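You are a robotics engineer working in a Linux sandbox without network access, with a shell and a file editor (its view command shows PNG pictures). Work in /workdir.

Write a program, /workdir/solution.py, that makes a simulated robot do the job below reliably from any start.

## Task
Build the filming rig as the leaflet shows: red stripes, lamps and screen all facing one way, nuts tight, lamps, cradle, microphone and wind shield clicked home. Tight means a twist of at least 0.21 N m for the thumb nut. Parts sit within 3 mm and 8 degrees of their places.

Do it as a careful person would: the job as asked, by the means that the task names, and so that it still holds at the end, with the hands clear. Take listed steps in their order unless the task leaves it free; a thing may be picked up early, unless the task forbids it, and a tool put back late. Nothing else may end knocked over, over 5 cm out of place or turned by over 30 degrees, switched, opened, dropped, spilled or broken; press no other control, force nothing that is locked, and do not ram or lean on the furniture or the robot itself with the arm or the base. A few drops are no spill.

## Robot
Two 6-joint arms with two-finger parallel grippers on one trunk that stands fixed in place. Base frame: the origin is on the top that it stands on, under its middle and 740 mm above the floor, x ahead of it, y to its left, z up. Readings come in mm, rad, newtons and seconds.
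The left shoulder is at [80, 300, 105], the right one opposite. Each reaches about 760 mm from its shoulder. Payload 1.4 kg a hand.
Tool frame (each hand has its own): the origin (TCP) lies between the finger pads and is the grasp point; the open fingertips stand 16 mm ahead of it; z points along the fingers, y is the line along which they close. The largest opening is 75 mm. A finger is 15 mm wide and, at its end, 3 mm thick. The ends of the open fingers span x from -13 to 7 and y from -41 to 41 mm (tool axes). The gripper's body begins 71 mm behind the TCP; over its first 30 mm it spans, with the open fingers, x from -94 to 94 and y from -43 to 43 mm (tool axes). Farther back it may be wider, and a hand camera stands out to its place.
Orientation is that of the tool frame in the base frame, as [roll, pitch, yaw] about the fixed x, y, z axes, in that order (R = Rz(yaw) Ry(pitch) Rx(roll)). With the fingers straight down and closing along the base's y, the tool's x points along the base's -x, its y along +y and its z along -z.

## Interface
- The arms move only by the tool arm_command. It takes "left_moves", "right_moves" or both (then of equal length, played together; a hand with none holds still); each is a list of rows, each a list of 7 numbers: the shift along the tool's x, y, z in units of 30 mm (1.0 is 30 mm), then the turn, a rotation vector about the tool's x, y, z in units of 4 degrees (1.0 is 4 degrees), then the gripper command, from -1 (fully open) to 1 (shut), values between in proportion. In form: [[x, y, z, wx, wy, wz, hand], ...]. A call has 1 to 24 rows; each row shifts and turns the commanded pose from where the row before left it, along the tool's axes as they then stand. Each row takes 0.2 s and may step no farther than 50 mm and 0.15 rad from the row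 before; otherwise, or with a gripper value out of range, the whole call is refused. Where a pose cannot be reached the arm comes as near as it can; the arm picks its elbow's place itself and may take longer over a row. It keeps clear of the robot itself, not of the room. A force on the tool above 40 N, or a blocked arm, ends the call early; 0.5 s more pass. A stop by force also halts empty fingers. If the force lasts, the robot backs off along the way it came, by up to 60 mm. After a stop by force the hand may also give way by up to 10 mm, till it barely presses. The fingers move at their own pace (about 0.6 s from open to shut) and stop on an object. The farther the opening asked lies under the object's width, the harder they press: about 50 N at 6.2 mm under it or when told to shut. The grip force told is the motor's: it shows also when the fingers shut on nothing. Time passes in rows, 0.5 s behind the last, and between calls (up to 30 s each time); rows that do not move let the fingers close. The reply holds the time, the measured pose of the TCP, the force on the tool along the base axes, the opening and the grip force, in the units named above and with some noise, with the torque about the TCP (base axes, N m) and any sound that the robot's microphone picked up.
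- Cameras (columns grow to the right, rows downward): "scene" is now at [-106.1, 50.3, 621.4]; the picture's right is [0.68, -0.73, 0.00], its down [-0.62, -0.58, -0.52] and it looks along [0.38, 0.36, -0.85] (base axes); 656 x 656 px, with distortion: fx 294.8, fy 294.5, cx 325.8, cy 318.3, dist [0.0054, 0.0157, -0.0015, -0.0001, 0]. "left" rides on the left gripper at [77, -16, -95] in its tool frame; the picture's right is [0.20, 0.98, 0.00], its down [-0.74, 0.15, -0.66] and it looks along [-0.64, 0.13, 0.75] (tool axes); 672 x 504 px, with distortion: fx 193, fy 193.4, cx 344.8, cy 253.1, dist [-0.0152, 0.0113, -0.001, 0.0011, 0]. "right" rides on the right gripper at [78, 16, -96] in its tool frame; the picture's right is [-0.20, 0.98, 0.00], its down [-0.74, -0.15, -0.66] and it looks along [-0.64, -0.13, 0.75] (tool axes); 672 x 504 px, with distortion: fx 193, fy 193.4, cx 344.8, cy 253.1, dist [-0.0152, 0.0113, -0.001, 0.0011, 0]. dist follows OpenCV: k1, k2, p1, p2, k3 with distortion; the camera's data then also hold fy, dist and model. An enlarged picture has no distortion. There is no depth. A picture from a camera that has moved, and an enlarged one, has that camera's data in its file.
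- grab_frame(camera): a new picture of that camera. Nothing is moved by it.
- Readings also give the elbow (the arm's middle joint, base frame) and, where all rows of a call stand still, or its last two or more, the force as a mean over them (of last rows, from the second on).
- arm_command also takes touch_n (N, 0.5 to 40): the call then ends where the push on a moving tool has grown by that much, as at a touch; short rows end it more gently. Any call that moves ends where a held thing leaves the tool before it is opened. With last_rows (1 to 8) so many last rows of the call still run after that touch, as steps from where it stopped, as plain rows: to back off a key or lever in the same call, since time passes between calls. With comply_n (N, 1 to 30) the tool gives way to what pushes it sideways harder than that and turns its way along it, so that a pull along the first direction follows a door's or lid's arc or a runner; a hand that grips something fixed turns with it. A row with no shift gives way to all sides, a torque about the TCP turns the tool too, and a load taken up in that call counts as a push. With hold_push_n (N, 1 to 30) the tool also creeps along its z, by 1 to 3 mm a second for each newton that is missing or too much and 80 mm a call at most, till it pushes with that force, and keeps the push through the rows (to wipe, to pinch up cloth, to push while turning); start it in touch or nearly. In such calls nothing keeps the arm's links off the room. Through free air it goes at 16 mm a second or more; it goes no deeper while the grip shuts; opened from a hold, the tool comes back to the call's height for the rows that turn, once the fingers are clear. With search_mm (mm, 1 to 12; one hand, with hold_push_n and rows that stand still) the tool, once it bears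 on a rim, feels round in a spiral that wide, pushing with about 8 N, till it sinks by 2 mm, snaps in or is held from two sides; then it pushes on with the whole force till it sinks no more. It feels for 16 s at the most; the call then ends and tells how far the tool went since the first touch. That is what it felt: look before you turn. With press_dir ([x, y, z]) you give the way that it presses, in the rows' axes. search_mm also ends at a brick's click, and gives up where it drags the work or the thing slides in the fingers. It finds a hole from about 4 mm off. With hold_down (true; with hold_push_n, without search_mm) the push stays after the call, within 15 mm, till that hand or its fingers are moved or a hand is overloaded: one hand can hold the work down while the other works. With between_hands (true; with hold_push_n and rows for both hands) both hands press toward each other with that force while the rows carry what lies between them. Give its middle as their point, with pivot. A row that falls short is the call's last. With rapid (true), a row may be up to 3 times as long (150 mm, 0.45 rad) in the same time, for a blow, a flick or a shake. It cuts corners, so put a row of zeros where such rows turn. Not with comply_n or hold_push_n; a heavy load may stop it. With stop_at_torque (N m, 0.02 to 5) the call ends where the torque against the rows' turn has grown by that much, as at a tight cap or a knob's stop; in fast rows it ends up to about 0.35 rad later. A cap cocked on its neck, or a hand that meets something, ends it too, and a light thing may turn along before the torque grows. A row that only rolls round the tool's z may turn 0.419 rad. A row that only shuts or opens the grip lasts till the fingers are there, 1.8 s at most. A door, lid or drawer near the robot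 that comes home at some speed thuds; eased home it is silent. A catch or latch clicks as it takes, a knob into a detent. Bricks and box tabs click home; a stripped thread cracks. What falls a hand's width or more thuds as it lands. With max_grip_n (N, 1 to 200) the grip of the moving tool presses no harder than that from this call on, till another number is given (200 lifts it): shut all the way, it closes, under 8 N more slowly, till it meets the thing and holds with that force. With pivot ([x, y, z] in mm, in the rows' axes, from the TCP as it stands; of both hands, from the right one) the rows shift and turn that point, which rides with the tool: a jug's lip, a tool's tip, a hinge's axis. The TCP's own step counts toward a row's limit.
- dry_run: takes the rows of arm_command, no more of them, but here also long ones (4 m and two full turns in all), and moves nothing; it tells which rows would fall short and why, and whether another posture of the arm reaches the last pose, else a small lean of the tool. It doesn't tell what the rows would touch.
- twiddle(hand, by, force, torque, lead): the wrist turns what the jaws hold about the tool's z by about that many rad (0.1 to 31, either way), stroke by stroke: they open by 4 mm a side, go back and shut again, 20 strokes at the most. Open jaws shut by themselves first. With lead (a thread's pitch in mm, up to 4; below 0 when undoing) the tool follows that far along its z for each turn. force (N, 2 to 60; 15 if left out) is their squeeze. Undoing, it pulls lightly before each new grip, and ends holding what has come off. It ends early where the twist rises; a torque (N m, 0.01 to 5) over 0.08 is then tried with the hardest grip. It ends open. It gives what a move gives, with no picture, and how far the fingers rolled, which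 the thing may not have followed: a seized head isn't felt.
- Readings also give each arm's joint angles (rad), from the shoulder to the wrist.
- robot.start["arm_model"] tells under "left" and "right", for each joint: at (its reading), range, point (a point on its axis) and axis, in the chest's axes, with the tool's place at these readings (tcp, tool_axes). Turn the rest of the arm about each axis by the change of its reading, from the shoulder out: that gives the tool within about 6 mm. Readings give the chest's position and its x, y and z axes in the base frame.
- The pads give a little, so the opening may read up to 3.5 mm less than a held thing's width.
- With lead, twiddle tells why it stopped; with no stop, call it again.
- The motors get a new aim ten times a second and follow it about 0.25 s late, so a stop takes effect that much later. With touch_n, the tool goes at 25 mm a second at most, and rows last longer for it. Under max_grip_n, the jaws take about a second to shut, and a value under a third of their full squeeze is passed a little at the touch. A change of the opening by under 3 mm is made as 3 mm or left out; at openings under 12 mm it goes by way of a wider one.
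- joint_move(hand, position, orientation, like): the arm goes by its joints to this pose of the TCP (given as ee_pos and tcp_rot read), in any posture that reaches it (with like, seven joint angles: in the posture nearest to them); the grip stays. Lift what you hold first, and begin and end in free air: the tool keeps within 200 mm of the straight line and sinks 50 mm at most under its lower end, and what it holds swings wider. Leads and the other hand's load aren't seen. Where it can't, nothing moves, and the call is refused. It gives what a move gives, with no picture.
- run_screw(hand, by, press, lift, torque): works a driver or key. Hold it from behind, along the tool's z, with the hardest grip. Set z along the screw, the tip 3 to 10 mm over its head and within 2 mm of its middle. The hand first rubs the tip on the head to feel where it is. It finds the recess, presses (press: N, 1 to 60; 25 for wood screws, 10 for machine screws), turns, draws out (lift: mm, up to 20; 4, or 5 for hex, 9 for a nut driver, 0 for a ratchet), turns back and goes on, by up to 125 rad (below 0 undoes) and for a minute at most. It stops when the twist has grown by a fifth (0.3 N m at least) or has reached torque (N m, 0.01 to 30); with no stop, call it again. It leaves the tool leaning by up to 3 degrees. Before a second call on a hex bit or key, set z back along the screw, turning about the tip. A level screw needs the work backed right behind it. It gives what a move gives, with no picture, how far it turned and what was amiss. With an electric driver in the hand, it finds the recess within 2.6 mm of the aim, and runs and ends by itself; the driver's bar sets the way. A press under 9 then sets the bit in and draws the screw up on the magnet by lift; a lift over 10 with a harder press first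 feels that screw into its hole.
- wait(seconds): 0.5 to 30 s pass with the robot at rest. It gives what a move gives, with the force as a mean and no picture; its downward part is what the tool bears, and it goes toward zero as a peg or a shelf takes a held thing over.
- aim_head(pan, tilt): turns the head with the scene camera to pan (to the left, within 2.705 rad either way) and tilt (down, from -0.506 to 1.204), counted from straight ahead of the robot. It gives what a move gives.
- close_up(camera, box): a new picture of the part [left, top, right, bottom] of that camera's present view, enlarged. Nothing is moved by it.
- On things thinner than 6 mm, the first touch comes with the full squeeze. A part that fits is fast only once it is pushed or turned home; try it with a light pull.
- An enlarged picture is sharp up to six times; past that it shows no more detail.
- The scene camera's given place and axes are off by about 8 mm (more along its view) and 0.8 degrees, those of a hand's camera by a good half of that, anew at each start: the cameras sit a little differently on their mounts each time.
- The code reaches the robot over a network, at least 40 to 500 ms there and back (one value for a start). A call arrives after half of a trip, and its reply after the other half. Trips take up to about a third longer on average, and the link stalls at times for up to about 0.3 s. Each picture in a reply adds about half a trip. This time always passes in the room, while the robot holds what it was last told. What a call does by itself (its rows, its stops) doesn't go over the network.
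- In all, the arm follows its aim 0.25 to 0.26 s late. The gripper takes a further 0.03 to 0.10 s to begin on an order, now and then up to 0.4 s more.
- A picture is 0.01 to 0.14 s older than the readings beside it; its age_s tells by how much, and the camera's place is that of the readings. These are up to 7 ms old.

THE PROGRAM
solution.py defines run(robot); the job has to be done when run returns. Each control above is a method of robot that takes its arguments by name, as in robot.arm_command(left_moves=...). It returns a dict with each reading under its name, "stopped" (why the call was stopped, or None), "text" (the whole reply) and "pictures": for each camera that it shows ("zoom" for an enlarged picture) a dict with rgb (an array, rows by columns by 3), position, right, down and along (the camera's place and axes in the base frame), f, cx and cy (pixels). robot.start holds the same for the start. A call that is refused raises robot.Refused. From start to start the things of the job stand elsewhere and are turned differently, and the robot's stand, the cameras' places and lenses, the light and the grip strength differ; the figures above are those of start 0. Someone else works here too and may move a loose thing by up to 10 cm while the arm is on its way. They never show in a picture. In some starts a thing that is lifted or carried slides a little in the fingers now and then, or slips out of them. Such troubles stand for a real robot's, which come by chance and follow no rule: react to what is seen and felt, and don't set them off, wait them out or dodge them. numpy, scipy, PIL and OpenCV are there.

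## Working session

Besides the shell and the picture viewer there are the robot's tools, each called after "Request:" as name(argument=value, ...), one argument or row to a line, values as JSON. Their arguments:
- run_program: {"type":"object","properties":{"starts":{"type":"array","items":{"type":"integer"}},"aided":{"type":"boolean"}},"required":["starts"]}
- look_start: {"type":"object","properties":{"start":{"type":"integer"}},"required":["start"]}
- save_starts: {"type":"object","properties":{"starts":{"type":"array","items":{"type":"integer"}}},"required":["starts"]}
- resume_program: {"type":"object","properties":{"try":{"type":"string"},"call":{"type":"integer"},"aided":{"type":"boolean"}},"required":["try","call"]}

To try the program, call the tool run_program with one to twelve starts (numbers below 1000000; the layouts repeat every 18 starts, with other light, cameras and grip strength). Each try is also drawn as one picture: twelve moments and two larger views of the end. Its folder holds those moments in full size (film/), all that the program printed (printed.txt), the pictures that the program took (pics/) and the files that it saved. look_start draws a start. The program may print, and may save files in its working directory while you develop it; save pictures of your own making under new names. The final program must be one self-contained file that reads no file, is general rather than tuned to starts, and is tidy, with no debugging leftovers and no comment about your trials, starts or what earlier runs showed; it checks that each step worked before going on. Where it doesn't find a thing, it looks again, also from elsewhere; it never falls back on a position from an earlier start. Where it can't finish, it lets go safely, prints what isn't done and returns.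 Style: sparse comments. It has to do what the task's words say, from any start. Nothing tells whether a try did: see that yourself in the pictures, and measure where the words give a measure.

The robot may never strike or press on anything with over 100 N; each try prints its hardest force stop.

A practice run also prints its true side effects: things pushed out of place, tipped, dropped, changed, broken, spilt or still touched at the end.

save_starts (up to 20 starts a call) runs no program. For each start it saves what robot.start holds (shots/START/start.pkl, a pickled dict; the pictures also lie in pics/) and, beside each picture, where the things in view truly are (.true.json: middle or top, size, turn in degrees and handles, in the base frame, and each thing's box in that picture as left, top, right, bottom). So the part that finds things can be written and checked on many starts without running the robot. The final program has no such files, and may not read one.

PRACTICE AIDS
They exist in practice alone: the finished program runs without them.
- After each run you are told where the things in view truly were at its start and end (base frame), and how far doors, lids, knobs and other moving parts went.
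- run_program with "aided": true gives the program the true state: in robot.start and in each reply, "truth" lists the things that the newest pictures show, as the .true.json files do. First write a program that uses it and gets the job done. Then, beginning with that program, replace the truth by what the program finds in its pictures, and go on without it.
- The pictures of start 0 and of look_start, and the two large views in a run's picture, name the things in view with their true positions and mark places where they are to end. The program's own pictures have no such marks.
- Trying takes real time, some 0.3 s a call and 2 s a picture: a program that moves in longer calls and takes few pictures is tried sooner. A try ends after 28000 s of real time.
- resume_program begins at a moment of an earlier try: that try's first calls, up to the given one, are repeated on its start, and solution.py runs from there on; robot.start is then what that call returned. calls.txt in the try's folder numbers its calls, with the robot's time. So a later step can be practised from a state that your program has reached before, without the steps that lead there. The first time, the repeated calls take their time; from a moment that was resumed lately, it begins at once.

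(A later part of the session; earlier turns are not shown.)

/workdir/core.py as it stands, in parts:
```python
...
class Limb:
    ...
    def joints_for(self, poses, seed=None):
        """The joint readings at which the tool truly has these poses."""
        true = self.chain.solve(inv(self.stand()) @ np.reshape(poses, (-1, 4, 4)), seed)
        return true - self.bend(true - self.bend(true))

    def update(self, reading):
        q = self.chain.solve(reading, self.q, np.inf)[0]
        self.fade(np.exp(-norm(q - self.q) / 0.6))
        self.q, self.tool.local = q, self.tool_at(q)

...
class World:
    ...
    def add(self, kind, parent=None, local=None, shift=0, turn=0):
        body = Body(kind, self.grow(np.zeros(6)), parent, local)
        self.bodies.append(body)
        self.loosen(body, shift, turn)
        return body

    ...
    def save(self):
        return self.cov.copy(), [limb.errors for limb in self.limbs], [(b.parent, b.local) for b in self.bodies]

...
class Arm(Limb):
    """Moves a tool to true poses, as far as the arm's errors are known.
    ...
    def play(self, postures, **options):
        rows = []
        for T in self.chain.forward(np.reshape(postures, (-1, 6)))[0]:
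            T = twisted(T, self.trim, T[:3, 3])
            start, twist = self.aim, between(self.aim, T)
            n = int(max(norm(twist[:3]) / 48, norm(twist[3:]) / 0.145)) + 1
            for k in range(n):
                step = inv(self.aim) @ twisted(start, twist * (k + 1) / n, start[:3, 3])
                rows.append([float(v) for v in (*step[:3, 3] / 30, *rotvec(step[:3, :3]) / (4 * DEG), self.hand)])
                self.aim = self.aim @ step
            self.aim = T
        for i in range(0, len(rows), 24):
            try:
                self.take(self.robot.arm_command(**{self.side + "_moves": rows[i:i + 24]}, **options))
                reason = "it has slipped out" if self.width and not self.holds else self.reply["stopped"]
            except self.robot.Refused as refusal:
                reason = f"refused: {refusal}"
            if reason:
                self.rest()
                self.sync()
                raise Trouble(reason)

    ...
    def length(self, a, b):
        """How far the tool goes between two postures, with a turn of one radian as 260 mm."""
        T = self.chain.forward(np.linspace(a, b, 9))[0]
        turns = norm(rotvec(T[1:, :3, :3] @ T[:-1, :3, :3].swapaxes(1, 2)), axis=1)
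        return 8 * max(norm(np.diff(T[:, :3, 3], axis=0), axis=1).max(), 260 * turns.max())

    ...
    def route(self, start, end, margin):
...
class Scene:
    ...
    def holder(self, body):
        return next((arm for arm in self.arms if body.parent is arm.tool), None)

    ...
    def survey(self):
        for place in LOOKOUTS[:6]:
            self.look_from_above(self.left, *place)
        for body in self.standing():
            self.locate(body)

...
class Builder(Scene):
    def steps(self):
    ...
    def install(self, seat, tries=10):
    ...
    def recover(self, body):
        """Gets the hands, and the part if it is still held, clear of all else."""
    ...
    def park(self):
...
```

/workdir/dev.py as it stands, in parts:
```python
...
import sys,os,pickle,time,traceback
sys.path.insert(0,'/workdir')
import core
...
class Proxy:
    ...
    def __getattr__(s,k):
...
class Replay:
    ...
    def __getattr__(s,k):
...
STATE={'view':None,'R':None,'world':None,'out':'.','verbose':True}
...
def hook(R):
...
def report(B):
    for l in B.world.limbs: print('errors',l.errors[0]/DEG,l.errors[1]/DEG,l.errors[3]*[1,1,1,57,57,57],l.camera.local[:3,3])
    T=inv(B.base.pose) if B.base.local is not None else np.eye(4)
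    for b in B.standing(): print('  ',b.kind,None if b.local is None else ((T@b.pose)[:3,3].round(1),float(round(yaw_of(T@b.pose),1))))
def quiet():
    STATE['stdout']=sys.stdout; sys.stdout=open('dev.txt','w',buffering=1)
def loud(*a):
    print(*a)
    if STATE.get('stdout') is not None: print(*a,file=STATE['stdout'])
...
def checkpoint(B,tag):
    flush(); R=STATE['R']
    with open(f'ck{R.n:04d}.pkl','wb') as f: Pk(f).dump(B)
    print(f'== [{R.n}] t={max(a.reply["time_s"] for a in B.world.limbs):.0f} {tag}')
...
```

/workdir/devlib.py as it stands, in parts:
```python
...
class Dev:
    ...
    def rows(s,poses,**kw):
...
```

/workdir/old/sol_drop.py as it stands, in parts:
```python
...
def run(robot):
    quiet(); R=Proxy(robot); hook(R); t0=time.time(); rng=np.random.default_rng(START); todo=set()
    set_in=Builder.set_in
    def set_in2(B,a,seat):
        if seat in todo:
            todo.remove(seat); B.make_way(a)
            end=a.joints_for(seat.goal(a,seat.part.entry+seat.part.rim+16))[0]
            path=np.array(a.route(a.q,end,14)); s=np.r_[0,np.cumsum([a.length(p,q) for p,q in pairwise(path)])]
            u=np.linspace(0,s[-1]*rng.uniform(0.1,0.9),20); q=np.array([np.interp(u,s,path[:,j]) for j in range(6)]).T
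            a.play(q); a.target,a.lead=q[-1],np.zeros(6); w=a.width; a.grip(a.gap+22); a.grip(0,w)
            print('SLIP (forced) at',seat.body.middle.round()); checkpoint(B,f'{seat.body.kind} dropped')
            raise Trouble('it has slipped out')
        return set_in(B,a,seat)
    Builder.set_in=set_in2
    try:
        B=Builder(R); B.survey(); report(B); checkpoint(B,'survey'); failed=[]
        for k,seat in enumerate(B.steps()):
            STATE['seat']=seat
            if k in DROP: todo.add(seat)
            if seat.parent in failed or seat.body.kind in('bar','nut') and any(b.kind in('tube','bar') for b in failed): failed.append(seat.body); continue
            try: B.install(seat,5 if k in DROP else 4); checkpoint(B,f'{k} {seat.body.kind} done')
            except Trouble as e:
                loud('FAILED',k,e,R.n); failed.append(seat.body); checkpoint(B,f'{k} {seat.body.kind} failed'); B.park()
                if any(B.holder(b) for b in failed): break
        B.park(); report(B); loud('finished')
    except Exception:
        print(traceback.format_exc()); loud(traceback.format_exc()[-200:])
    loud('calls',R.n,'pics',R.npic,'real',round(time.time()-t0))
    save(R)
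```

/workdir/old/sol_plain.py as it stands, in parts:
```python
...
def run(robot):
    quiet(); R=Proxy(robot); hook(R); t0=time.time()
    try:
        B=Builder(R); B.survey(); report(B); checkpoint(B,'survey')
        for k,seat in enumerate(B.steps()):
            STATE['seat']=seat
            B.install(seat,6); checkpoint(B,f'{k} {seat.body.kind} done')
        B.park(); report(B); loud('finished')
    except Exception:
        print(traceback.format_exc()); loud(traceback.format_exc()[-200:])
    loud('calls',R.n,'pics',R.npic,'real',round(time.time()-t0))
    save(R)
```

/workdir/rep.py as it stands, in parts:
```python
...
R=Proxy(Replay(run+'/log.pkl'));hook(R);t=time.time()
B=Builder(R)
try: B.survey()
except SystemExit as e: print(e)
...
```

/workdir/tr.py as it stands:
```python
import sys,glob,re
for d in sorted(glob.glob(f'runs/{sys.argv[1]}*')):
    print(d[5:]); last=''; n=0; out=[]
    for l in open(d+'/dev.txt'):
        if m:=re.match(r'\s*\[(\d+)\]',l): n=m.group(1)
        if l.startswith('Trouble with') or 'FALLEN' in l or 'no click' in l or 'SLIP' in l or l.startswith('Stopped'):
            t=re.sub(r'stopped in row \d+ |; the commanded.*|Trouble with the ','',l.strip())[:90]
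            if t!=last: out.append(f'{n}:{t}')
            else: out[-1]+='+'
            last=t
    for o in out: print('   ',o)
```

```bash
cd /workdir; cat > old/sol_drop2.py <<'E'
import sys; sys.path.insert(0,'/workdir')
from dev import *
START=int(os.getcwd().split('start')[-1]) if 'start' in os.getcwd() else -1
DROP=(0,5,6,7); LAST=7
def run(robot):
    quiet(); R=Proxy(robot); hook(R); t0=time.time(); rng=np.random.default_rng(START); todo=set(); arm={}
    plain=R.__getattr__('arm_command')
    def command(**kw):
        key=[k for k in kw if k.endswith('_moves')][0]; rows=kw[key]
        if arm and key.startswith(arm['a'].side):
            if arm['k']<len(rows):
                k,a=arm['k'],arm['a']; arm.clear(); rows=[list(r) for r in rows[:k+3]]
                for r in rows[k:]: r[6]=float(np.clip(1-(a.gap+20)/37.5,-1,1))
                plain(**{key:rows}); r=plain(**{key:[[0]*6+[1.0]]}); print('SLIP (forced) row',k); return dict(r,stopped='the held thing left the tool')
            arm['k']-=len(rows)
        return plain(**kw)
    R.arm_command=command
    travel=Arm.travel
    def travel2(a,goal,*k,**kw):
        seat=STATE.get('seat')
        if seat in todo and seat.body.parent is a.tool:
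            todo.remove(seat); end=a.joints_for(goal)[0]; path=a.route(a.q,end,14) or [a.q,end]
            n=sum(int(1.5*a.length(p,q)/36)+2 for p,q in pairwise(path)); arm.update(a=a,k=int(rng.uniform(0.1,0.85)*n)); print('rows',n)
        try: return travel(a,goal,*k,**kw)
        finally: arm.clear()
    Arm.travel=travel2
    try:
        B=Builder(R); B.survey(); report(B); checkpoint(B,'survey'); failed=[]
        for k,seat in list(enumerate(B.steps()))[:LAST+1]:
            STATE['seat']=seat
            if k in DROP: todo.add(seat)
            if seat.parent in failed or seat.body.kind in('bar','nut') and any(b.kind in('tube','bar') for b in failed): failed.append(seat.body); continue
            try: B.install(seat,6 if k in DROP else 4); checkpoint(B,f'{k} {seat.body.kind} done')
            except Trouble as e:
                loud('FAILED',k,e,R.n); failed.append(seat.body); checkpoint(B,f'{k} {seat.body.kind} failed'); B.park()
                if any(B.holder(b) for b in failed): break
        B.park(); report(B); loud('finished')
    except Exception:
        print(traceback.format_exc()); loud(traceback.format_exc()[-200:])
    loud('calls',R.n,'pics',R.npic,'real',round(time.time()-t0))
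    save(R)
E
python - <<'E'
import re
s=open('/workdir/old/sol_drop2.py').read()
s=s.replace("            try: B.install(seat,6","            B.recover=lambda body,B=B: (checkpoint(B,'trouble'),Builder.recover(B,body))\n            try: B.install(seat,6") if False else s
s=s.replace("    try:\n        B=Builder(R)","    recover=Builder.recover\n    def recover2(B,body): checkpoint(B,f'{body.kind} trouble'); return recover(B,body)\n    Builder.recover=recover2\n    try:\n        B=Builder(R)")
open('/workdir/old/sol_drop2.py','w').write(s)
E
cp core.py old/core_029.py; cp old/sol_drop2.py solution.py; python -c "import ast;ast.parse(open('solution.py').read())"
```

```text
(no output)
```

Request:
run_program(
  starts=[54,55,56,57,58,61,62,63,64,66,68,69],
  aided=true,
)

```text
start 54: the program ran to its end; ended at 1344 s after 889 calls; force stops 0; side effects: none; picture: runs/029_start54/film.png
truly, at the start (base frame, mm): rig base middle [240.0, 400.0, 61.0], turned 90.0 degrees; cross bar middle [395.0, 383.0, 7.0], turned 87.0 degrees; spacer tube middle [272.0, 727.0, 44.0], turned 98.0 degrees; battery pack middle [195.0, 55.0, 31.0], turned 82.0 degrees; warm filter middle [245.0, 48.0, 35.0], turned 82.0 degrees; spacer tube middle [263.0, 788.0, 44.0], turned 98.0 degrees; battery pack middle [209.0, 150.0, 31.0], turned 82.0 degrees; warm filter middle [258.0, 143.0, 35.0], turned 82.0 degrees; smartphone middle [158.0, 710.0, 40.0], turned 98.0 degrees; shutter remote middle [393.0, 79.0, 9.0], turned 61.0 degrees; thumb nut middle [447.0, 617.0, 8.0], turned 83.0 degrees; video lamp middle [132.0, 64.0, 44.0], turned 82.0 degrees; thumb nut middle [398.0, 697.0, 8.0], turned 105.0 degrees; video lamp middle [146.0, 159.0, 44.0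], turned 82.0 degrees; phone cradle middle [213.0, 718.0, 45.0], turned 98.0 degrees; stick microphone middle [281.0, 665.0, 49.0], turned 98.0 degrees
truly, at the end (base frame, mm): rig base middle [240.0, 400.0, 61.0], turned 90.0 degrees; cross bar middle [200.0, 399.0, 99.0], turned 90.0 degrees; spacer tube middle [200.0, 325.0, 52.0], turned 75.0 degrees; battery pack middle [195.0, 55.0, 31.0], turned 82.0 degrees; warm filter middle [245.0, 48.0, 35.0], turned 82.0 degrees; spacer tube middle [200.0, 475.0, 52.0], turned 75.0 degrees; battery pack middle [209.0, 150.0, 31.0], turned 82.0 degrees; warm filter middle [258.0, 143.0, 35.0], turned 82.0 degrees; smartphone middle [158.0, 710.0, 40.0], turned 98.0 degrees; shutter remote middle [270.0, 446.0, 21.0], turned 90.0 degrees; thumb nut middle [200.0, 325.0, 113.0], turned -52.0 degrees; video lamp middle [132.0, 64.0, 44.0], turned 82.0 degrees; thumb nut middle [200.0, 475.0, 113.0], turned 9.0 degrees; video lamp middle [146.0, 159.0, 44.0], turned 82.0 degrees; phone cradle middle [213.0, 718.0, 45.0], turned 98.0 degrees; stick microphone middle [270.0, 350.0, 55.0], turned 60.0 degrees
finished
calls 889 pics 167 real 2389

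start 55: the program ran to its end; ended at 1654 s after 939 calls; force stops 0; side effects: none; picture: runs/029_start55/film.png
truly, at the start (base frame, mm): rig base middle [240.0, 400.0, 61.0], turned 90.0 degrees; cross bar middle [393.0, 385.0, 7.0], turned 97.0 degrees; spacer tube middle [262.0, 719.0, 44.0], turned 65.0 degrees; battery pack middle [193.0, 36.0, 31.0], turned 83.0 degrees; warm filter middle [242.0, 30.0, 35.0], turned 83.0 degrees; spacer tube middle [288.0, 775.0, 44.0], turned 65.0 degrees; battery pack middle [205.0, 132.0, 31.0], turned 83.0 degrees; warm filter middle [255.0, 125.0, 35.0], turned 83.0 degrees; smartphone middle [158.0, 767.0, 40.0], turned 65.0 degrees; shutter remote middle [426.0, 133.0, 9.0], turned 88.0 degrees; thumb nut middle [304.0, 571.0, 8.0], turned 108.0 degrees; video lamp middle [129.0, 44.0, 44.0], turned 83.0 degrees; thumb nut middle [422.0, 617.0, 8.0], turned 104.0 degrees; video lamp middle [142.0, 140.0, 44.0], turned 83.0 degrees; phone cradle middle [208.0, 744.0, 45.0], turned 65.0 degrees; stick microphone middle [236.0, 662.0, 49.0], turned 65.0 degrees
truly, at the end (base frame, mm): rig base middle [240.0, 400.0, 61.0], turned 90.0 degrees; cross bar middle [200.0, 401.0, 99.0], turned 90.0 degrees; spacer tube middle [199.0, 325.0, 52.0], turned 60.0 degrees; battery pack middle [193.0, 36.0, 31.0], turned 83.0 degrees; warm filter middle [242.0, 30.0, 35.0], turned 83.0 degrees; spacer tube middle [199.0, 475.0, 52.0], turned 59.0 degrees; battery pack middle [205.0, 132.0, 31.0], turned 83.0 degrees; warm filter middle [255.0, 125.0, 35.0], turned 83.0 degrees; smartphone middle [158.0, 767.0, 40.0], turned 65.0 degrees; shutter remote middle [270.0, 446.0, 21.0], turned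 90.0 degrees; thumb nut middle [200.0, 325.0, 113.0], turned 42.0 degrees; video lamp middle [129.0, 44.0, 44.0], turned 83.0 degrees; thumb nut middle [200.0, 475.0, 113.0], turned 71.0 degrees; video lamp middle [142.0, 140.0, 44.0], turned 83.0 degrees; phone cradle middle [208.0, 744.0, 45.0], turned 65.0 degrees; stick microphone middle [270.0, 350.0, 55.0], turned 0.0 degrees
finished
calls 939 pics 176 real 2724

start 56: the program ran to its end; ended at 2545 s after 1261 calls; force stops 0; side effects: none; picture: runs/029_start56/film.png
truly, at the start (base frame, mm): rig base middle [240.0, 300.0, 61.0], turned 90.0 degrees; cross bar middle [406.0, 304.0, 7.0], turned 95.0 degrees; spacer tube middle [263.0, 601.0, 44.0], turned 98.0 degrees; battery pack middle [195.0, -82.0, 31.0], turned 93.0 degrees; warm filter middle [245.0, -79.0, 35.0], turned 93.0 degrees; spacer tube middle [255.0, 662.0, 44.0], turned 98.0 degrees; battery pack middle [190.0, 14.0, 31.0], turned 93.0 degrees; warm filter middle [240.0, 17.0, 35.0], turned 93.0 degrees; smartphone middle [149.0, 585.0, 40.0], turned 98.0 degrees; shutter remote middle [408.0, 3.0, 9.0], turned 126.0 degrees; thumb nut middle [412.0, 511.0, 8.0], turned 68.0 degrees; video lamp middle [132.0, -85.0, 44.0], turned 93.0 degrees; thumb nut middle [393.0, 589.0, 8.0], turned 110.0 degrees; video lamp middle [126.0, 11.0, 44.0], turned 93.0 degrees; phone cradle middle [204.0, 593.0, 45.0], turned 98.0 degrees; stick microphone middle [272.0, 539.0, 49.0], turned 98.0 degrees
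truly, at the end (base frame, mm): rig base middle [240.0, 300.0, 61.0], turned 90.0 degrees; cross bar middle [200.0, 301.0, 99.0], turned 90.0 degrees; spacer tube middle [201.0, 225.0, 52.0], turned 45.0 degrees; battery pack middle [195.0, -82.0, 31.0], turned 93.0 degrees; warm filter middle [245.0, -79.0, 35.0], turned 93.0 degrees; battery pack middle [190.0, 14.0, 31.0], turned 93.0 degrees; warm filter middle [240.0, 17.0, 35.0], turned 93.0 degrees; smartphone middle [149.0, 585.0, 40.0], turned 98.0 degrees; shutter remote middle [331.0, 228.0, 9.0], turned 81.0 degrees; thumb nut middle [200.0, 375.0, 113.0], turned 68.0 degrees; video lamp middle [132.0, -85.0, 44.0], turned 93.0 degrees; thumb nut middle [200.0, 225.0, 113.0], turned 94.0 degrees; video lamp middle [126.0, 11.0, 44.0], turned 93.0 degrees; phone cradle middle [204.0, 593.0, 45.0], turned 98.0 degrees; stick microphone middle [270.0, 250.0, 55.0], turned 61.0 degrees; wind shield middle [270.0, 250.0, 91.0], turned 131.0 degrees
FAILED 0 the remote cannot be set in 205
finished
calls 1261 pics 286 real 3667

start 57: the program ran to its end; ended at 374 s after 184 calls; force stops 0; side effects: rig remote is still touched; picture: runs/029_start57/film.png
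truly, at the start (base frame, mm): rig base middle [240.0, 400.0, 61.0], turned 90.0 degrees; cross bar middle [406.0, 391.0, 7.0], turned 74.0 degrees; spacer tube middle [248.0, 705.0, 44.0], turned 76.0 degrees; battery pack middle [203.0, 108.0, 31.0], turned 92.0 degrees; warm filter middle [253.0, 110.0, 35.0], turned 92.0 degrees; spacer tube middle [264.0, 765.0, 44.0], turned 76.0 degrees; battery pack middle [200.0, 204.0, 31.0], turned 92.0 degrees; warm filter middle [250.0, 206.0, 35.0], turned 92.0 degrees; smartphone middle [137.0, 734.0, 40.0], turned 76.0 degrees; shutter remote middle [345.0, 73.0, 9.0], turned 92.0 degrees; thumb nut middle [384.0, 620.0, 8.0], turned 124.0 degrees; video lamp middle [139.0, 107.0, 44.0], turned 92.0 degrees; thumb nut middle [341.0, 686.0, 8.0], turned 119.0 degrees; video lamp middle [136.0, 203.0, 44.0], turned 92.0 degrees; phone cradle middle [190.0, 720.0, 45.0], turned 76.0 degrees; stick microphone middle [233.0, 645.0, 49.0], turned 76.0 degrees
truly, at the end (base frame, mm): rig base middle [240.0, 400.0, 61.0], turned 90.0 degrees; cross bar middle [414.0, 488.0, 7.0], turned 74.0 degrees; spacer tube middle [248.0, 705.0, 44.0], turned 76.0 degrees; battery pack middle [203.0, 108.0, 31.0], turned 92.0 degrees; warm filter middle [253.0, 110.0, 35.0], turned 92.0 degrees; spacer tube middle [264.0, 765.0, 44.0], turned 76.0 degrees; battery pack middle [200.0, 204.0, 31.0], turned 92.0 degrees; warm filter middle [250.0, 206.0, 35.0], turned 92.0 degrees; smartphone middle [137.0, 734.0, 40.0], turned 76.0 degrees; shutter remote middle [397.0, 302.0, 136.0], turned 0.0 degrees; video lamp middle [139.0, 107.0, 44.0], turned 92.0 degrees; thumb nut middle [341.0, 686.0, 8.0], turned 119.0 degrees; video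 lamp middle [136.0, 203.0, 44.0], turned 92.0 degrees; phone cradle middle [190.0, 720.0, 45.0], turned 76.0 degrees; stick microphone middle [233.0, 645.0, 49.0], turned 76.0 degrees; wind shield middle [333.0, 181.0, 20.0], turned 84.0 degrees
FAILED 0 the remote cannot be set in 175
finished
calls 184 pics 40 real 693

start 58: the program ran to its end; ended at 1219 s after 801 calls; force stops 0; side effects: none; picture: runs/029_start58/film.png
truly, at the start (base frame, mm): rig base middle [240.0, 350.0, 61.0], turned 90.0 degrees; cross bar middle [363.0, 356.0, 7.0], turned 93.0 degrees; spacer tube middle [238.0, 681.0, 44.0], turned 92.0 degrees; battery pack middle [205.0, -23.0, 31.0], turned 90.0 degrees; warm filter middle [255.0, -23.0, 35.0], turned 90.0 degrees; spacer tube middle [235.0, 743.0, 44.0], turned 92.0 degrees; battery pack middle [205.0, 73.0, 31.0], turned 90.0 degrees; warm filter middle [255.0, 73.0, 35.0], turned 90.0 degrees; smartphone middle [123.0, 677.0, 40.0], turned 92.0 degrees; shutter remote middle [437.0, 62.0, 9.0], turned 70.0 degrees; thumb nut middle [345.0, 557.0, 8.0], turned 108.0 degrees; video lamp middle [141.0, -22.0, 44.0], turned 90.0 degrees; thumb nut middle [363.0, 637.0, 8.0], turned 112.0 degrees; video lamp middle [141.0, 74.0, 44.0], turned 90.0 degrees; phone cradle middle [178.0, 679.0, 45.0], turned 92.0 degrees; stick microphone middle [240.0, 619.0, 49.0], turned 92.0 degrees
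truly, at the end (base frame, mm): rig base middle [240.0, 350.0, 61.0], turned 90.0 degrees; cross bar middle [200.0, 349.0, 99.0], turned 90.0 degrees; spacer tube middle [199.0, 275.0, 52.0], turned 60.0 degrees; battery pack middle [205.0, -23.0, 31.0], turned 90.0 degrees; warm filter middle [255.0, -23.0, 35.0], turned 90.0 degrees; spacer tube middle [200.0, 426.0, 52.0], turned 90.0 degrees; battery pack middle [205.0, 73.0, 31.0], turned 90.0 degrees; warm filter middle [255.0, 73.0, 35.0], turned 90.0 degrees; smartphone middle [123.0, 677.0, 40.0], turned 92.0 degrees; shutter remote middle [270.0, 395.0, 21.0], turned 90.0 degrees; thumb nut middle [200.0, 275.0, 113.0], turned 40.0 degrees; video lamp middle [141.0, -22.0, 44.0], turned 90.0 degrees; thumb nut middle [200.0, 425.0, 113.0], turned 72.0 degrees; video lamp middle [141.0, 74.0, 44.0], turned 90.0 degrees; phone cradle middle [178.0, 679.0, 45.0], turned 92.0 degrees; stick microphone middle [270.0, 300.0, 55.0], turned 0.0 degrees
finished
calls 801 pics 155 real 2176

start 61: the program ran to its end; ended at 1582 s after 894 calls; force stops 0; side effects: none; picture: runs/029_start61/film.png
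truly, at the start (base frame, mm): rig base middle [240.0, 300.0, 61.0], turned 90.0 degrees; cross bar middle [413.0, 324.0, 7.0], turned 78.0 degrees; spacer tube middle [270.0, 573.0, 44.0], turned 98.0 degrees; battery pack middle [235.0, -97.0, 31.0], turned 81.0 degrees; warm filter middle [285.0, -105.0, 35.0], turned 81.0 degrees; spacer tube middle [261.0, 635.0, 44.0], turned 98.0 degrees; battery pack middle [250.0, -2.0, 31.0], turned 81.0 degrees; warm filter middle [300.0, -10.0, 35.0], turned 81.0 degrees; smartphone middle [156.0, 556.0, 40.0], turned 98.0 degrees; shutter remote middle [392.0, -2.0, 9.0], turned 100.0 degrees; thumb nut middle [366.0, 522.0, 8.0], turned 80.0 degrees; video lamp middle [172.0, -87.0, 44.0], turned 81.0 degrees; thumb nut middle [436.0, 553.0, 8.0], turned 62.0 degrees; video lamp middle [187.0, 8.0, 44.0], turned 81.0 degrees; phone cradle middle [210.0, 564.0, 45.0], turned 98.0 degrees; stick microphone middle [279.0, 512.0, 49.0], turned 98.0 degrees
truly, at the end (base frame, mm): rig base middle [240.0, 300.0, 61.0], turned 90.0 degrees; cross bar middle [200.0, 300.0, 99.0], turned 90.0 degrees; spacer tube middle [200.0, 225.0, 52.0], turned 45.0 degrees; battery pack middle [235.0, -97.0, 31.0], turned 81.0 degrees; warm filter middle [285.0, -105.0, 35.0], turned 81.0 degrees; spacer tube middle [200.0, 376.0, 52.0], turned 90.0 degrees; battery pack middle [250.0, -2.0, 31.0], turned 81.0 degrees; warm filter middle [300.0, -10.0, 35.0], turned 81.0 degrees; smartphone middle [156.0, 556.0, 40.0], turned 99.0 degrees; shutter remote middle [270.0, 344.0, 21.0], turned -90.0 degrees; thumb nut middle [200.0, 375.0, 113.0], turned 68.0 degrees; video lamp middle [172.0, -87.0, 44.0], turned 81.0 degrees; thumb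 nut middle [200.0, 225.0, 113.0], turned -168.0 degrees; video lamp middle [187.0, 8.0, 44.0], turned 81.0 degrees; phone cradle middle [210.0, 565.0, 45.0], turned 98.0 degrees; stick microphone middle [270.0, 250.0, 55.0], turned 61.0 degrees
finished
calls 894 pics 169 real 2593

start 62: the program ran to its end; ended at 1584 s after 828 calls; force stops 0; side effects: none; picture: runs/029_start62/film.png
truly, at the start (base frame, mm): rig base middle [240.0, 400.0, 61.0], turned 90.0 degrees; cross bar middle [425.0, 402.0, 7.0], turned 85.0 degrees; spacer tube middle [271.0, 707.0, 44.0], turned 77.0 degrees; battery pack middle [233.0, 59.0, 31.0], turned 119.0 degrees; warm filter middle [277.0, 83.0, 35.0], turned 119.0 degrees; spacer tube middle [285.0, 767.0, 44.0], turned 77.0 degrees; battery pack middle [186.0, 142.0, 31.0], turned 119.0 degrees; warm filter middle [230.0, 167.0, 35.0], turned 119.0 degrees; smartphone middle [159.0, 733.0, 40.0], turned 77.0 degrees; shutter remote middle [369.0, 94.0, 9.0], turned 122.0 degrees; thumb nut middle [272.0, 570.0, 8.0], turned 99.0 degrees; video lamp middle [177.0, 27.0, 44.0], turned 119.0 degrees; thumb nut middle [405.0, 716.0, 8.0], turned 60.0 degrees; video lamp middle [130.0, 111.0, 44.0], turned 119.0 degrees; phone cradle middle [212.0, 720.0, 45.0], turned 77.0 degrees; stick microphone middle [257.0, 646.0, 49.0], turned 77.0 degrees
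truly, at the end (base frame, mm): rig base middle [240.0, 400.0, 61.0], turned 90.0 degrees; cross bar middle [200.0, 400.0, 99.0], turned 90.0 degrees; spacer tube middle [199.0, 325.0, 52.0], turned 60.0 degrees; battery pack middle [233.0, 59.0, 31.0], turned 119.0 degrees; warm filter middle [277.0, 83.0, 35.0], turned 119.0 degrees; spacer tube middle [200.0, 475.0, 52.0], turned 74.0 degrees; battery pack middle [186.0, 142.0, 31.0], turned 119.0 degrees; warm filter middle [230.0, 167.0, 35.0], turned 119.0 degrees; smartphone middle [159.0, 733.0, 40.0], turned 77.0 degrees; shutter remote middle [269.0, 444.0, 21.0], turned -90.0 degrees; thumb nut middle [251.0, 380.0, 20.0], turned 82.0 degrees; video lamp middle [177.0, 27.0, 44.0], turned 119.0 degrees; thumb nut middle [200.0, 475.0, 113.0], turned -105.0 degrees; video lamp middle [130.0, 111.0, 44.0], turned 119.0 degrees; phone cradle middle [212.0, 720.0, 45.0], turned 77.0 degrees; stick microphone middle [270.0, 350.0, 55.0], turned 16.0 degrees
FAILED 6 the nut cannot be set in 553
finished
calls 828 pics 161 real 2591

start 63: the program ran to its end; ended at 1928 s after 993 calls; force stops 0; side effects: none; picture: runs/029_start63/film.png
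truly, at the start (base frame, mm): rig base middle [240.0, 300.0, 61.0], turned 90.0 degrees; cross bar middle [409.0, 306.0, 7.0], turned 102.0 degrees; spacer tube middle [278.0, 599.0, 44.0], turned 73.0 degrees; battery pack middle [247.0, -28.0, 31.0], turned 101.0 degrees; warm filter middle [297.0, -19.0, 35.0], turned 101.0 degrees; spacer tube middle [296.0, 659.0, 44.0], turned 73.0 degrees; battery pack middle [230.0, 67.0, 31.0], turned 101.0 degrees; warm filter middle [279.0, 76.0, 35.0], turned 101.0 degrees; smartphone middle [168.0, 633.0, 40.0], turned 73.0 degrees; shutter remote middle [436.0, 58.0, 9.0], turned 126.0 degrees; thumb nut middle [445.0, 505.0, 8.0], turned 117.0 degrees; video lamp middle [185.0, -40.0, 44.0], turned 101.0 degrees; thumb nut middle [385.0, 555.0, 8.0], turned 125.0 degrees; video lamp middle [167.0, 55.0, 44.0], turned 101.0 degrees; phone cradle middle [221.0, 617.0, 45.0], turned 73.0 degrees; stick microphone middle [261.0, 540.0, 49.0], turned 73.0 degrees
truly, at the end (base frame, mm): rig base middle [240.0, 300.0, 61.0], turned 90.0 degrees; cross bar middle [200.0, 300.0, 99.0], turned 90.0 degrees; spacer tube middle [199.0, 225.0, 52.0], turned 30.0 degrees; battery pack middle [247.0, -28.0, 31.0], turned 101.0 degrees; warm filter middle [297.0, -19.0, 35.0], turned 101.0 degrees; battery pack middle [230.0, 67.0, 31.0], turned 101.0 degrees; warm filter middle [279.0, 76.0, 35.0], turned 101.0 degrees; smartphone middle [168.0, 633.0, 40.0], turned 73.0 degrees; shutter remote middle [270.0, 345.0, 21.0], turned 90.0 degrees; thumb nut middle [200.0, 225.0, 113.0], turned -141.0 degrees; video lamp middle [185.0, -40.0, 44.0], turned 101.0 degrees; thumb nut middle [200.0, 375.0, 113.0], turned -110.0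 degrees; video lamp middle [167.0, 55.0, 44.0], turned 101.0 degrees; phone cradle middle [221.0, 617.0, 45.0], turned 73.0 degrees; stick microphone middle [270.0, 250.0, 55.0], turned -15.0 degrees; wind shield middle [270.0, 250.0, 91.0], turned 120.0 degrees
finished
calls 993 pics 185 real 2956

start 64: the program ran to its end; ended at 1553 s after 942 calls; force stops 0; side effects: none; picture: runs/029_start64/film.png
truly, at the start (base frame, mm): rig base middle [240.0, 300.0, 61.0], turned 90.0 degrees; cross bar middle [373.0, 284.0, 7.0], turned 96.0 degrees; spacer tube middle [239.0, 589.0, 44.0], turned 88.0 degrees; battery pack middle [200.0, -81.0, 31.0], turned 107.0 degrees; warm filter middle [248.0, -67.0, 35.0], turned 107.0 degrees; spacer tube middle [241.0, 651.0, 44.0], turned 88.0 degrees; battery pack middle [172.0, 11.0, 31.0], turned 107.0 degrees; warm filter middle [220.0, 25.0, 35.0], turned 107.0 degrees; smartphone middle [124.0, 594.0, 40.0], turned 88.0 degrees; shutter remote middle [333.0, -42.0, 9.0], turned 68.0 degrees; thumb nut middle [312.0, 574.0, 8.0], turned 62.0 degrees; video lamp middle [139.0, -99.0, 44.0], turned 107.0 degrees; thumb nut middle [389.0, 558.0, 8.0], turned 81.0 degrees; video lamp middle [111.0, -7.0, 44.0], turned 107.0 degrees; phone cradle middle [179.0, 591.0, 45.0], turned 88.0 degrees; stick microphone middle [236.0, 527.0, 49.0], turned 88.0 degrees
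truly, at the end (base frame, mm): rig base middle [240.0, 300.0, 61.0], turned 90.0 degrees; cross bar middle [200.0, 300.0, 99.0], turned 90.0 degrees; spacer tube middle [199.0, 225.0, 52.0], turned 30.0 degrees; battery pack middle [200.0, -81.0, 31.0], turned 107.0 degrees; warm filter middle [248.0, -67.0, 35.0], turned 107.0 degrees; battery pack middle [172.0, 11.0, 31.0], turned 107.0 degrees; warm filter middle [220.0, 25.0, 35.0], turned 107.0 degrees; smartphone middle [124.0, 594.0, 40.0], turned 88.0 degrees; shutter remote middle [269.0, 345.0, 21.0], turned -91.0 degrees; thumb nut middle [200.0, 225.0, 113.0], turned -46.0 degrees; video lamp middle [139.0, -99.0, 44.0], turned 107.0 degrees; thumb nut middle [200.0, 375.0, 113.0], turned 69.0 degrees; video lamp middle [111.0, -7.0, 44.0], turned 107.0 degrees; phone cradle middle [179.0, 591.0, 45.0], turned 88.0 degrees; stick microphone middle [270.0, 250.0, 55.0], turned -15.0 degrees; wind shield middle [270.0, 250.0, 91.0], turned 148.0 degrees
finished
calls 942 pics 183 real 2623

start 66: the program ran to its end; ended at 798 s after 496 calls; force stops 0; side effects: none; picture: runs/029_start66/film.png
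truly, at the start (base frame, mm): rig base middle [240.0, 300.0, 61.0], turned 90.0 degrees; cross bar middle [406.0, 294.0, 7.0], turned 94.0 degrees; spacer tube middle [285.0, 589.0, 44.0], turned 98.0 degrees; battery pack middle [177.0, -83.0, 31.0], turned 78.0 degrees; warm filter middle [226.0, -93.0, 35.0], turned 78.0 degrees; spacer tube middle [277.0, 651.0, 44.0], turned 98.0 degrees; battery pack middle [197.0, 11.0, 31.0], turned 78.0 degrees; warm filter middle [246.0, 1.0, 35.0], turned 78.0 degrees; smartphone middle [172.0, 573.0, 40.0], turned 98.0 degrees; shutter remote middle [364.0, -41.0, 9.0], turned 124.0 degrees; thumb nut middle [393.0, 507.0, 8.0], turned 71.0 degrees; video lamp middle [115.0, -70.0, 44.0], turned 78.0 degrees; thumb nut middle [457.0, 577.0, 8.0], turned 96.0 degrees; video lamp middle [134.0, 24.0, 44.0], turned 78.0 degrees; phone cradle middle [226.0, 581.0, 45.0], turned 98.0 degrees; stick microphone middle [294.0, 528.0, 49.0], turned 98.0 degrees
truly, at the end (base frame, mm): rig base middle [240.0, 300.0, 61.0], turned 90.0 degrees; cross bar middle [343.0, -23.0, 18.0], turned 59.0 degrees; spacer tube middle [200.0, 225.0, 52.0], turned 45.0 degrees; battery pack middle [177.0, -83.0, 31.0], turned 78.0 degrees; warm filter middle [226.0, -93.0, 35.0], turned 78.0 degrees; spacer tube middle [201.0, 375.0, 52.0], turned 90.0 degrees; battery pack middle [197.0, 11.0, 31.0], turned 78.0 degrees; warm filter middle [246.0, 1.0, 35.0], turned 78.0 degrees; smartphone middle [172.0, 573.0, 40.0], turned 98.0 degrees; shutter remote middle [270.0, 344.0, 21.0], turned 90.0 degrees; thumb nut middle [393.0, 507.0, 8.0], turned 71.0 degrees; video lamp middle [115.0, -70.0, 44.0], turned 78.0 degrees; video lamp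 middle [134.0, 24.0, 44.0], turned 78.0 degrees; phone cradle middle [226.0, 581.0, 45.0], turned 98.0 degrees; stick microphone middle [270.0, 250.0, 55.0], turned 60.0 degrees; wind shield middle [270.0, 250.0, 91.0], turned 57.0 degrees
FAILED 5 the bar cannot be set in 481
finished
calls 496 pics 96 real 1406

start 68: the program ran to its end; ended at 2183 s after 1155 calls; force stops 0; side effects: none; picture: runs/029_start68/film.png
truly, at the start (base frame, mm): rig base middle [240.0, 300.0, 61.0], turned 90.0 degrees; cross bar middle [409.0, 283.0, 7.0], turned 103.0 degrees; spacer tube middle [284.0, 589.0, 44.0], turned 88.0 degrees; battery pack middle [198.0, -70.0, 31.0], turned 65.0 degrees; warm filter middle [243.0, -91.0, 35.0], turned 65.0 degrees; spacer tube middle [286.0, 651.0, 44.0], turned 88.0 degrees; battery pack middle [238.0, 17.0, 31.0], turned 65.0 degrees; warm filter middle [283.0, -4.0, 35.0], turned 65.0 degrees; smartphone middle [169.0, 593.0, 40.0], turned 88.0 degrees; shutter remote middle [432.0, -12.0, 9.0], turned 73.0 degrees; thumb nut middle [431.0, 478.0, 8.0], turned 116.0 degrees; video lamp middle [140.0, -44.0, 44.0], turned 65.0 degrees; thumb nut middle [357.0, 583.0, 8.0], turned 100.0 degrees; video lamp middle [180.0, 44.0, 44.0], turned 65.0 degrees; phone cradle middle [224.0, 591.0, 45.0], turned 88.0 degrees; stick microphone middle [282.0, 527.0, 49.0], turned 88.0 degrees
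truly, at the end (base frame, mm): rig base middle [240.0, 300.0, 61.0], turned 90.0 degrees; cross bar middle [201.0, 301.0, 99.0], turned 90.0 degrees; spacer tube middle [199.0, 225.0, 52.0], turned 30.0 degrees; battery pack middle [198.0, -70.0, 31.0], turned 65.0 degrees; warm filter middle [243.0, -91.0, 35.0], turned 65.0 degrees; battery pack middle [238.0, 17.0, 31.0], turned 65.0 degrees; warm filter middle [283.0, -4.0, 35.0], turned 65.0 degrees; smartphone middle [169.0, 593.0, 40.0], turned 88.0 degrees; shutter remote middle [367.0, -59.0, 15.0], turned -45.0 degrees; thumb nut middle [200.0, 225.0, 113.0], turned 13.0 degrees; video lamp middle [140.0, -44.0, 44.0], turned 65.0 degrees; thumb nut middle [200.0, 375.0, 113.0], turned -19.0 degrees; video lamp middle [180.0, 44.0, 44.0], turned 65.0 degrees; phone cradle middle [224.0, 591.0, 45.0], turned 88.0 degrees; stick microphone middle [270.0, 250.0, 55.0], turned 60.0 degrees; wind shield middle [270.0, 250.0, 91.0], turned 111.0 degrees
FAILED 0 the remote cannot be set in 173
finished
calls 1155 pics 223 real 3390

start 69: the program ran to its end; ended at 1968 s after 857 calls; force stops 1, the hardest at 40 N; side effects: none; picture: runs/029_start69/film.png
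truly, at the start (base frame, mm): rig base middle [240.0, 300.0, 61.0], turned 90.0 degrees; cross bar middle [418.0, 280.0, 7.0], turned 81.0 degrees; spacer tube middle [270.0, 571.0, 44.0], turned 93.0 degrees; battery pack middle [173.0, -55.0, 31.0], turned 72.0 degrees; warm filter middle [220.0, -71.0, 35.0], turned 72.0 degrees; spacer tube middle [267.0, 633.0, 44.0], turned 93.0 degrees; battery pack middle [203.0, 36.0, 31.0], turned 72.0 degrees; warm filter middle [251.0, 20.0, 35.0], turned 72.0 degrees; smartphone middle [155.0, 565.0, 40.0], turned 93.0 degrees; shutter remote middle [352.0, -18.0, 9.0], turned 61.0 degrees; thumb nut middle [367.0, 479.0, 8.0], turned 88.0 degrees; video lamp middle [112.0, -35.0, 44.0], turned 72.0 degrees; thumb nut middle [415.0, 503.0, 8.0], turned 95.0 degrees; video lamp middle [142.0, 56.0, 44.0], turned 72.0 degrees; phone cradle middle [210.0, 568.0, 45.0], turned 93.0 degrees; stick microphone middle [273.0, 509.0, 49.0], turned 93.0 degrees
truly, at the end (base frame, mm): rig base middle [369.0, 136.0, 61.0], turned 96.0 degrees; cross bar middle [363.0, 366.0, 7.0], turned -147.0 degrees; spacer tube middle [338.0, 57.0, 52.0], turned 48.0 degrees; battery pack middle [162.0, -73.0, 31.0], turned 66.0 degrees; warm filter middle [208.0, -94.0, 35.0], turned 67.0 degrees; spacer tube middle [322.0, 205.0, 52.0], turned 96.0 degrees; battery pack middle [200.0, 14.0, 31.0], turned 66.0 degrees; warm filter middle [243.0, -6.0, 35.0], turned 66.0 degrees; smartphone middle [155.0, 565.0, 40.0], turned 93.0 degrees; shutter remote middle [212.0, 103.0, 9.0], turned -11.0 degrees; thumb nut middle [443.0, 370.0, 8.0], turned 104.0 degrees; video lamp middle [104.0, -47.0, 44.0], turned 66.0 degrees; thumb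 nut middle [415.0, 503.0, 8.0], turned 95.0 degrees; video lamp middle [142.0, 40.0, 44.0], turned 66.0 degrees; phone cradle middle [210.0, 568.0, 45.0], turned 93.0 degrees; stick microphone middle [405.0, 89.0, 55.0], turned 67.0 degrees
FAILED 0 the remote cannot be set in 131
FAILED 5 the bar cannot be set in 839
finished
calls 857 pics 208 real 3006
```

```bash
cd /workdir; cp core.py solution.py; python tr.py 029 | cut -c1-110 | awk '/^029/{printf "\n%s",$0;next}{gsub(/^ +/,"");gsub(/it has slipped out/,"SLIP");printf " | %s",$0}'; echo
```

```text
029_start54 | 47:SLIP (forced) row 1 | 49:remote: SLIP. | 313:SLIP (forced) row 8 | 315:bar: SLIP. | 388:SLIP (forced) row 3 | 392:nut: SLIP. | 701:SLIP (forced) row 8 | 703:nut: SLIP.
029_start55 | 46:SLIP (forced) row 14 | 50:remote: SLIP. | 368:bar: SLIP. | 401:SLIP (forced) row 12 | 405:bar: SLIP. | 481:SLIP (forced) row 4 | 485:nut: SLIP. | 754:SLIP (forced) row 4 | 758:nut: SLIP.
029_start56 | 48:SLIP (forced) row 12 | 51:remote: SLIP. | 98:remote: it is not between the fingers.++++ | 426:SLIP (forced) row 1 | 430:bar: SLIP. | 516:SLIP (forced) row 0 | 518:nut: SLIP. | 803:SLIP (forced) row 9 | 805:nut: SLIP.
029_start57 | 44:SLIP (forced) row 14 | 48:remote: SLIP. | 66:remote: something is in the hand's way.+++ | 175:remote: the fingers missed it.
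029_start58 | 46:SLIP (forced) row 6 | 50:remote: SLIP. | 315:SLIP (forced) row 10 | 317:bar: SLIP. | 412:SLIP (forced) row 5 | 416:nut: SLIP. | 615:SLIP (forced) row 3 | 619:nut: SLIP.
029_start61 | 44:SLIP (forced) row 9 | 48:remote: SLIP. | 370:SLIP (forced) row 10 | 374:bar: SLIP. | 452:SLIP (forced) row 16 | 454:nut: SLIP. | 706:SLIP (forced) row 8 | 708:nut: SLIP.
029_start62 | 46:SLIP (forced) row 10 | 49:remote: SLIP. | 122:remote: it has to be picked up anew.+ | 425:SLIP (forced) row 12 | 427:bar: SLIP. | 502:SLIP (forced) row 10 | 504:nut: SLIP. | 550:nut: something is in the hand's way. | 552:nut: there is no clear way for the arm.+++ | 574:SLIP (forced) row 5 | 578:nut: SLIP.
029_start63 | 46:SLIP (forced) row 9 | 50:remote: SLIP. | 419:SLIP (forced) row 13 | 423:bar: SLIP. | 504:SLIP (forced) row 5 | 508:nut: SLIP. | 745:SLIP (forced) row 7 | 749:nut: SLIP. | 820:nut: it has to be picked up anew.
029_start64 | 46:SLIP (forced) row 17 | 50:remote: SLIP. | 322:SLIP (forced) row 7 | 324:bar: SLIP.+ | 432:SLIP (forced) row 3 | 436:nut: SLIP. | 636:SLIP (forced) row 5 | 640:nut: SLIP.+ | 770:nut: it has to be picked up anew.
029_start66 | 53:SLIP (forced) row 17 | 56:remote: SLIP. | 421:SLIP (forced) row 10 | 423:bar: SLIP. | 468:bar: something is in the hand's way.++++
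029_start68 | 46:SLIP (forced) row 10 | 50:remote: SLIP. | 121:remote: the other hand does not see it.++++ | 413:SLIP (forced) row 11 | 417:bar: SLIP. | 452:bar: there is no clear way for the arm. | 581:bar: SLIP. | 660:SLIP (forced) row 13 | 662:nut: SLIP. | 900:SLIP (forced) row 8 | 902:nut: SLIP. | 977:nut: it has to be picked up anew.
029_start69 | 49:SLIP (forced) row 8 | 52:remote: SLIP. | 99:remote: something is in the hand's way.++++ | 140:microphone: something is in the hand's way. | 368:SLIP (forced) row 8 | 372:bar: SLIP. | 663:bar: something is in the hand's way.++++
```

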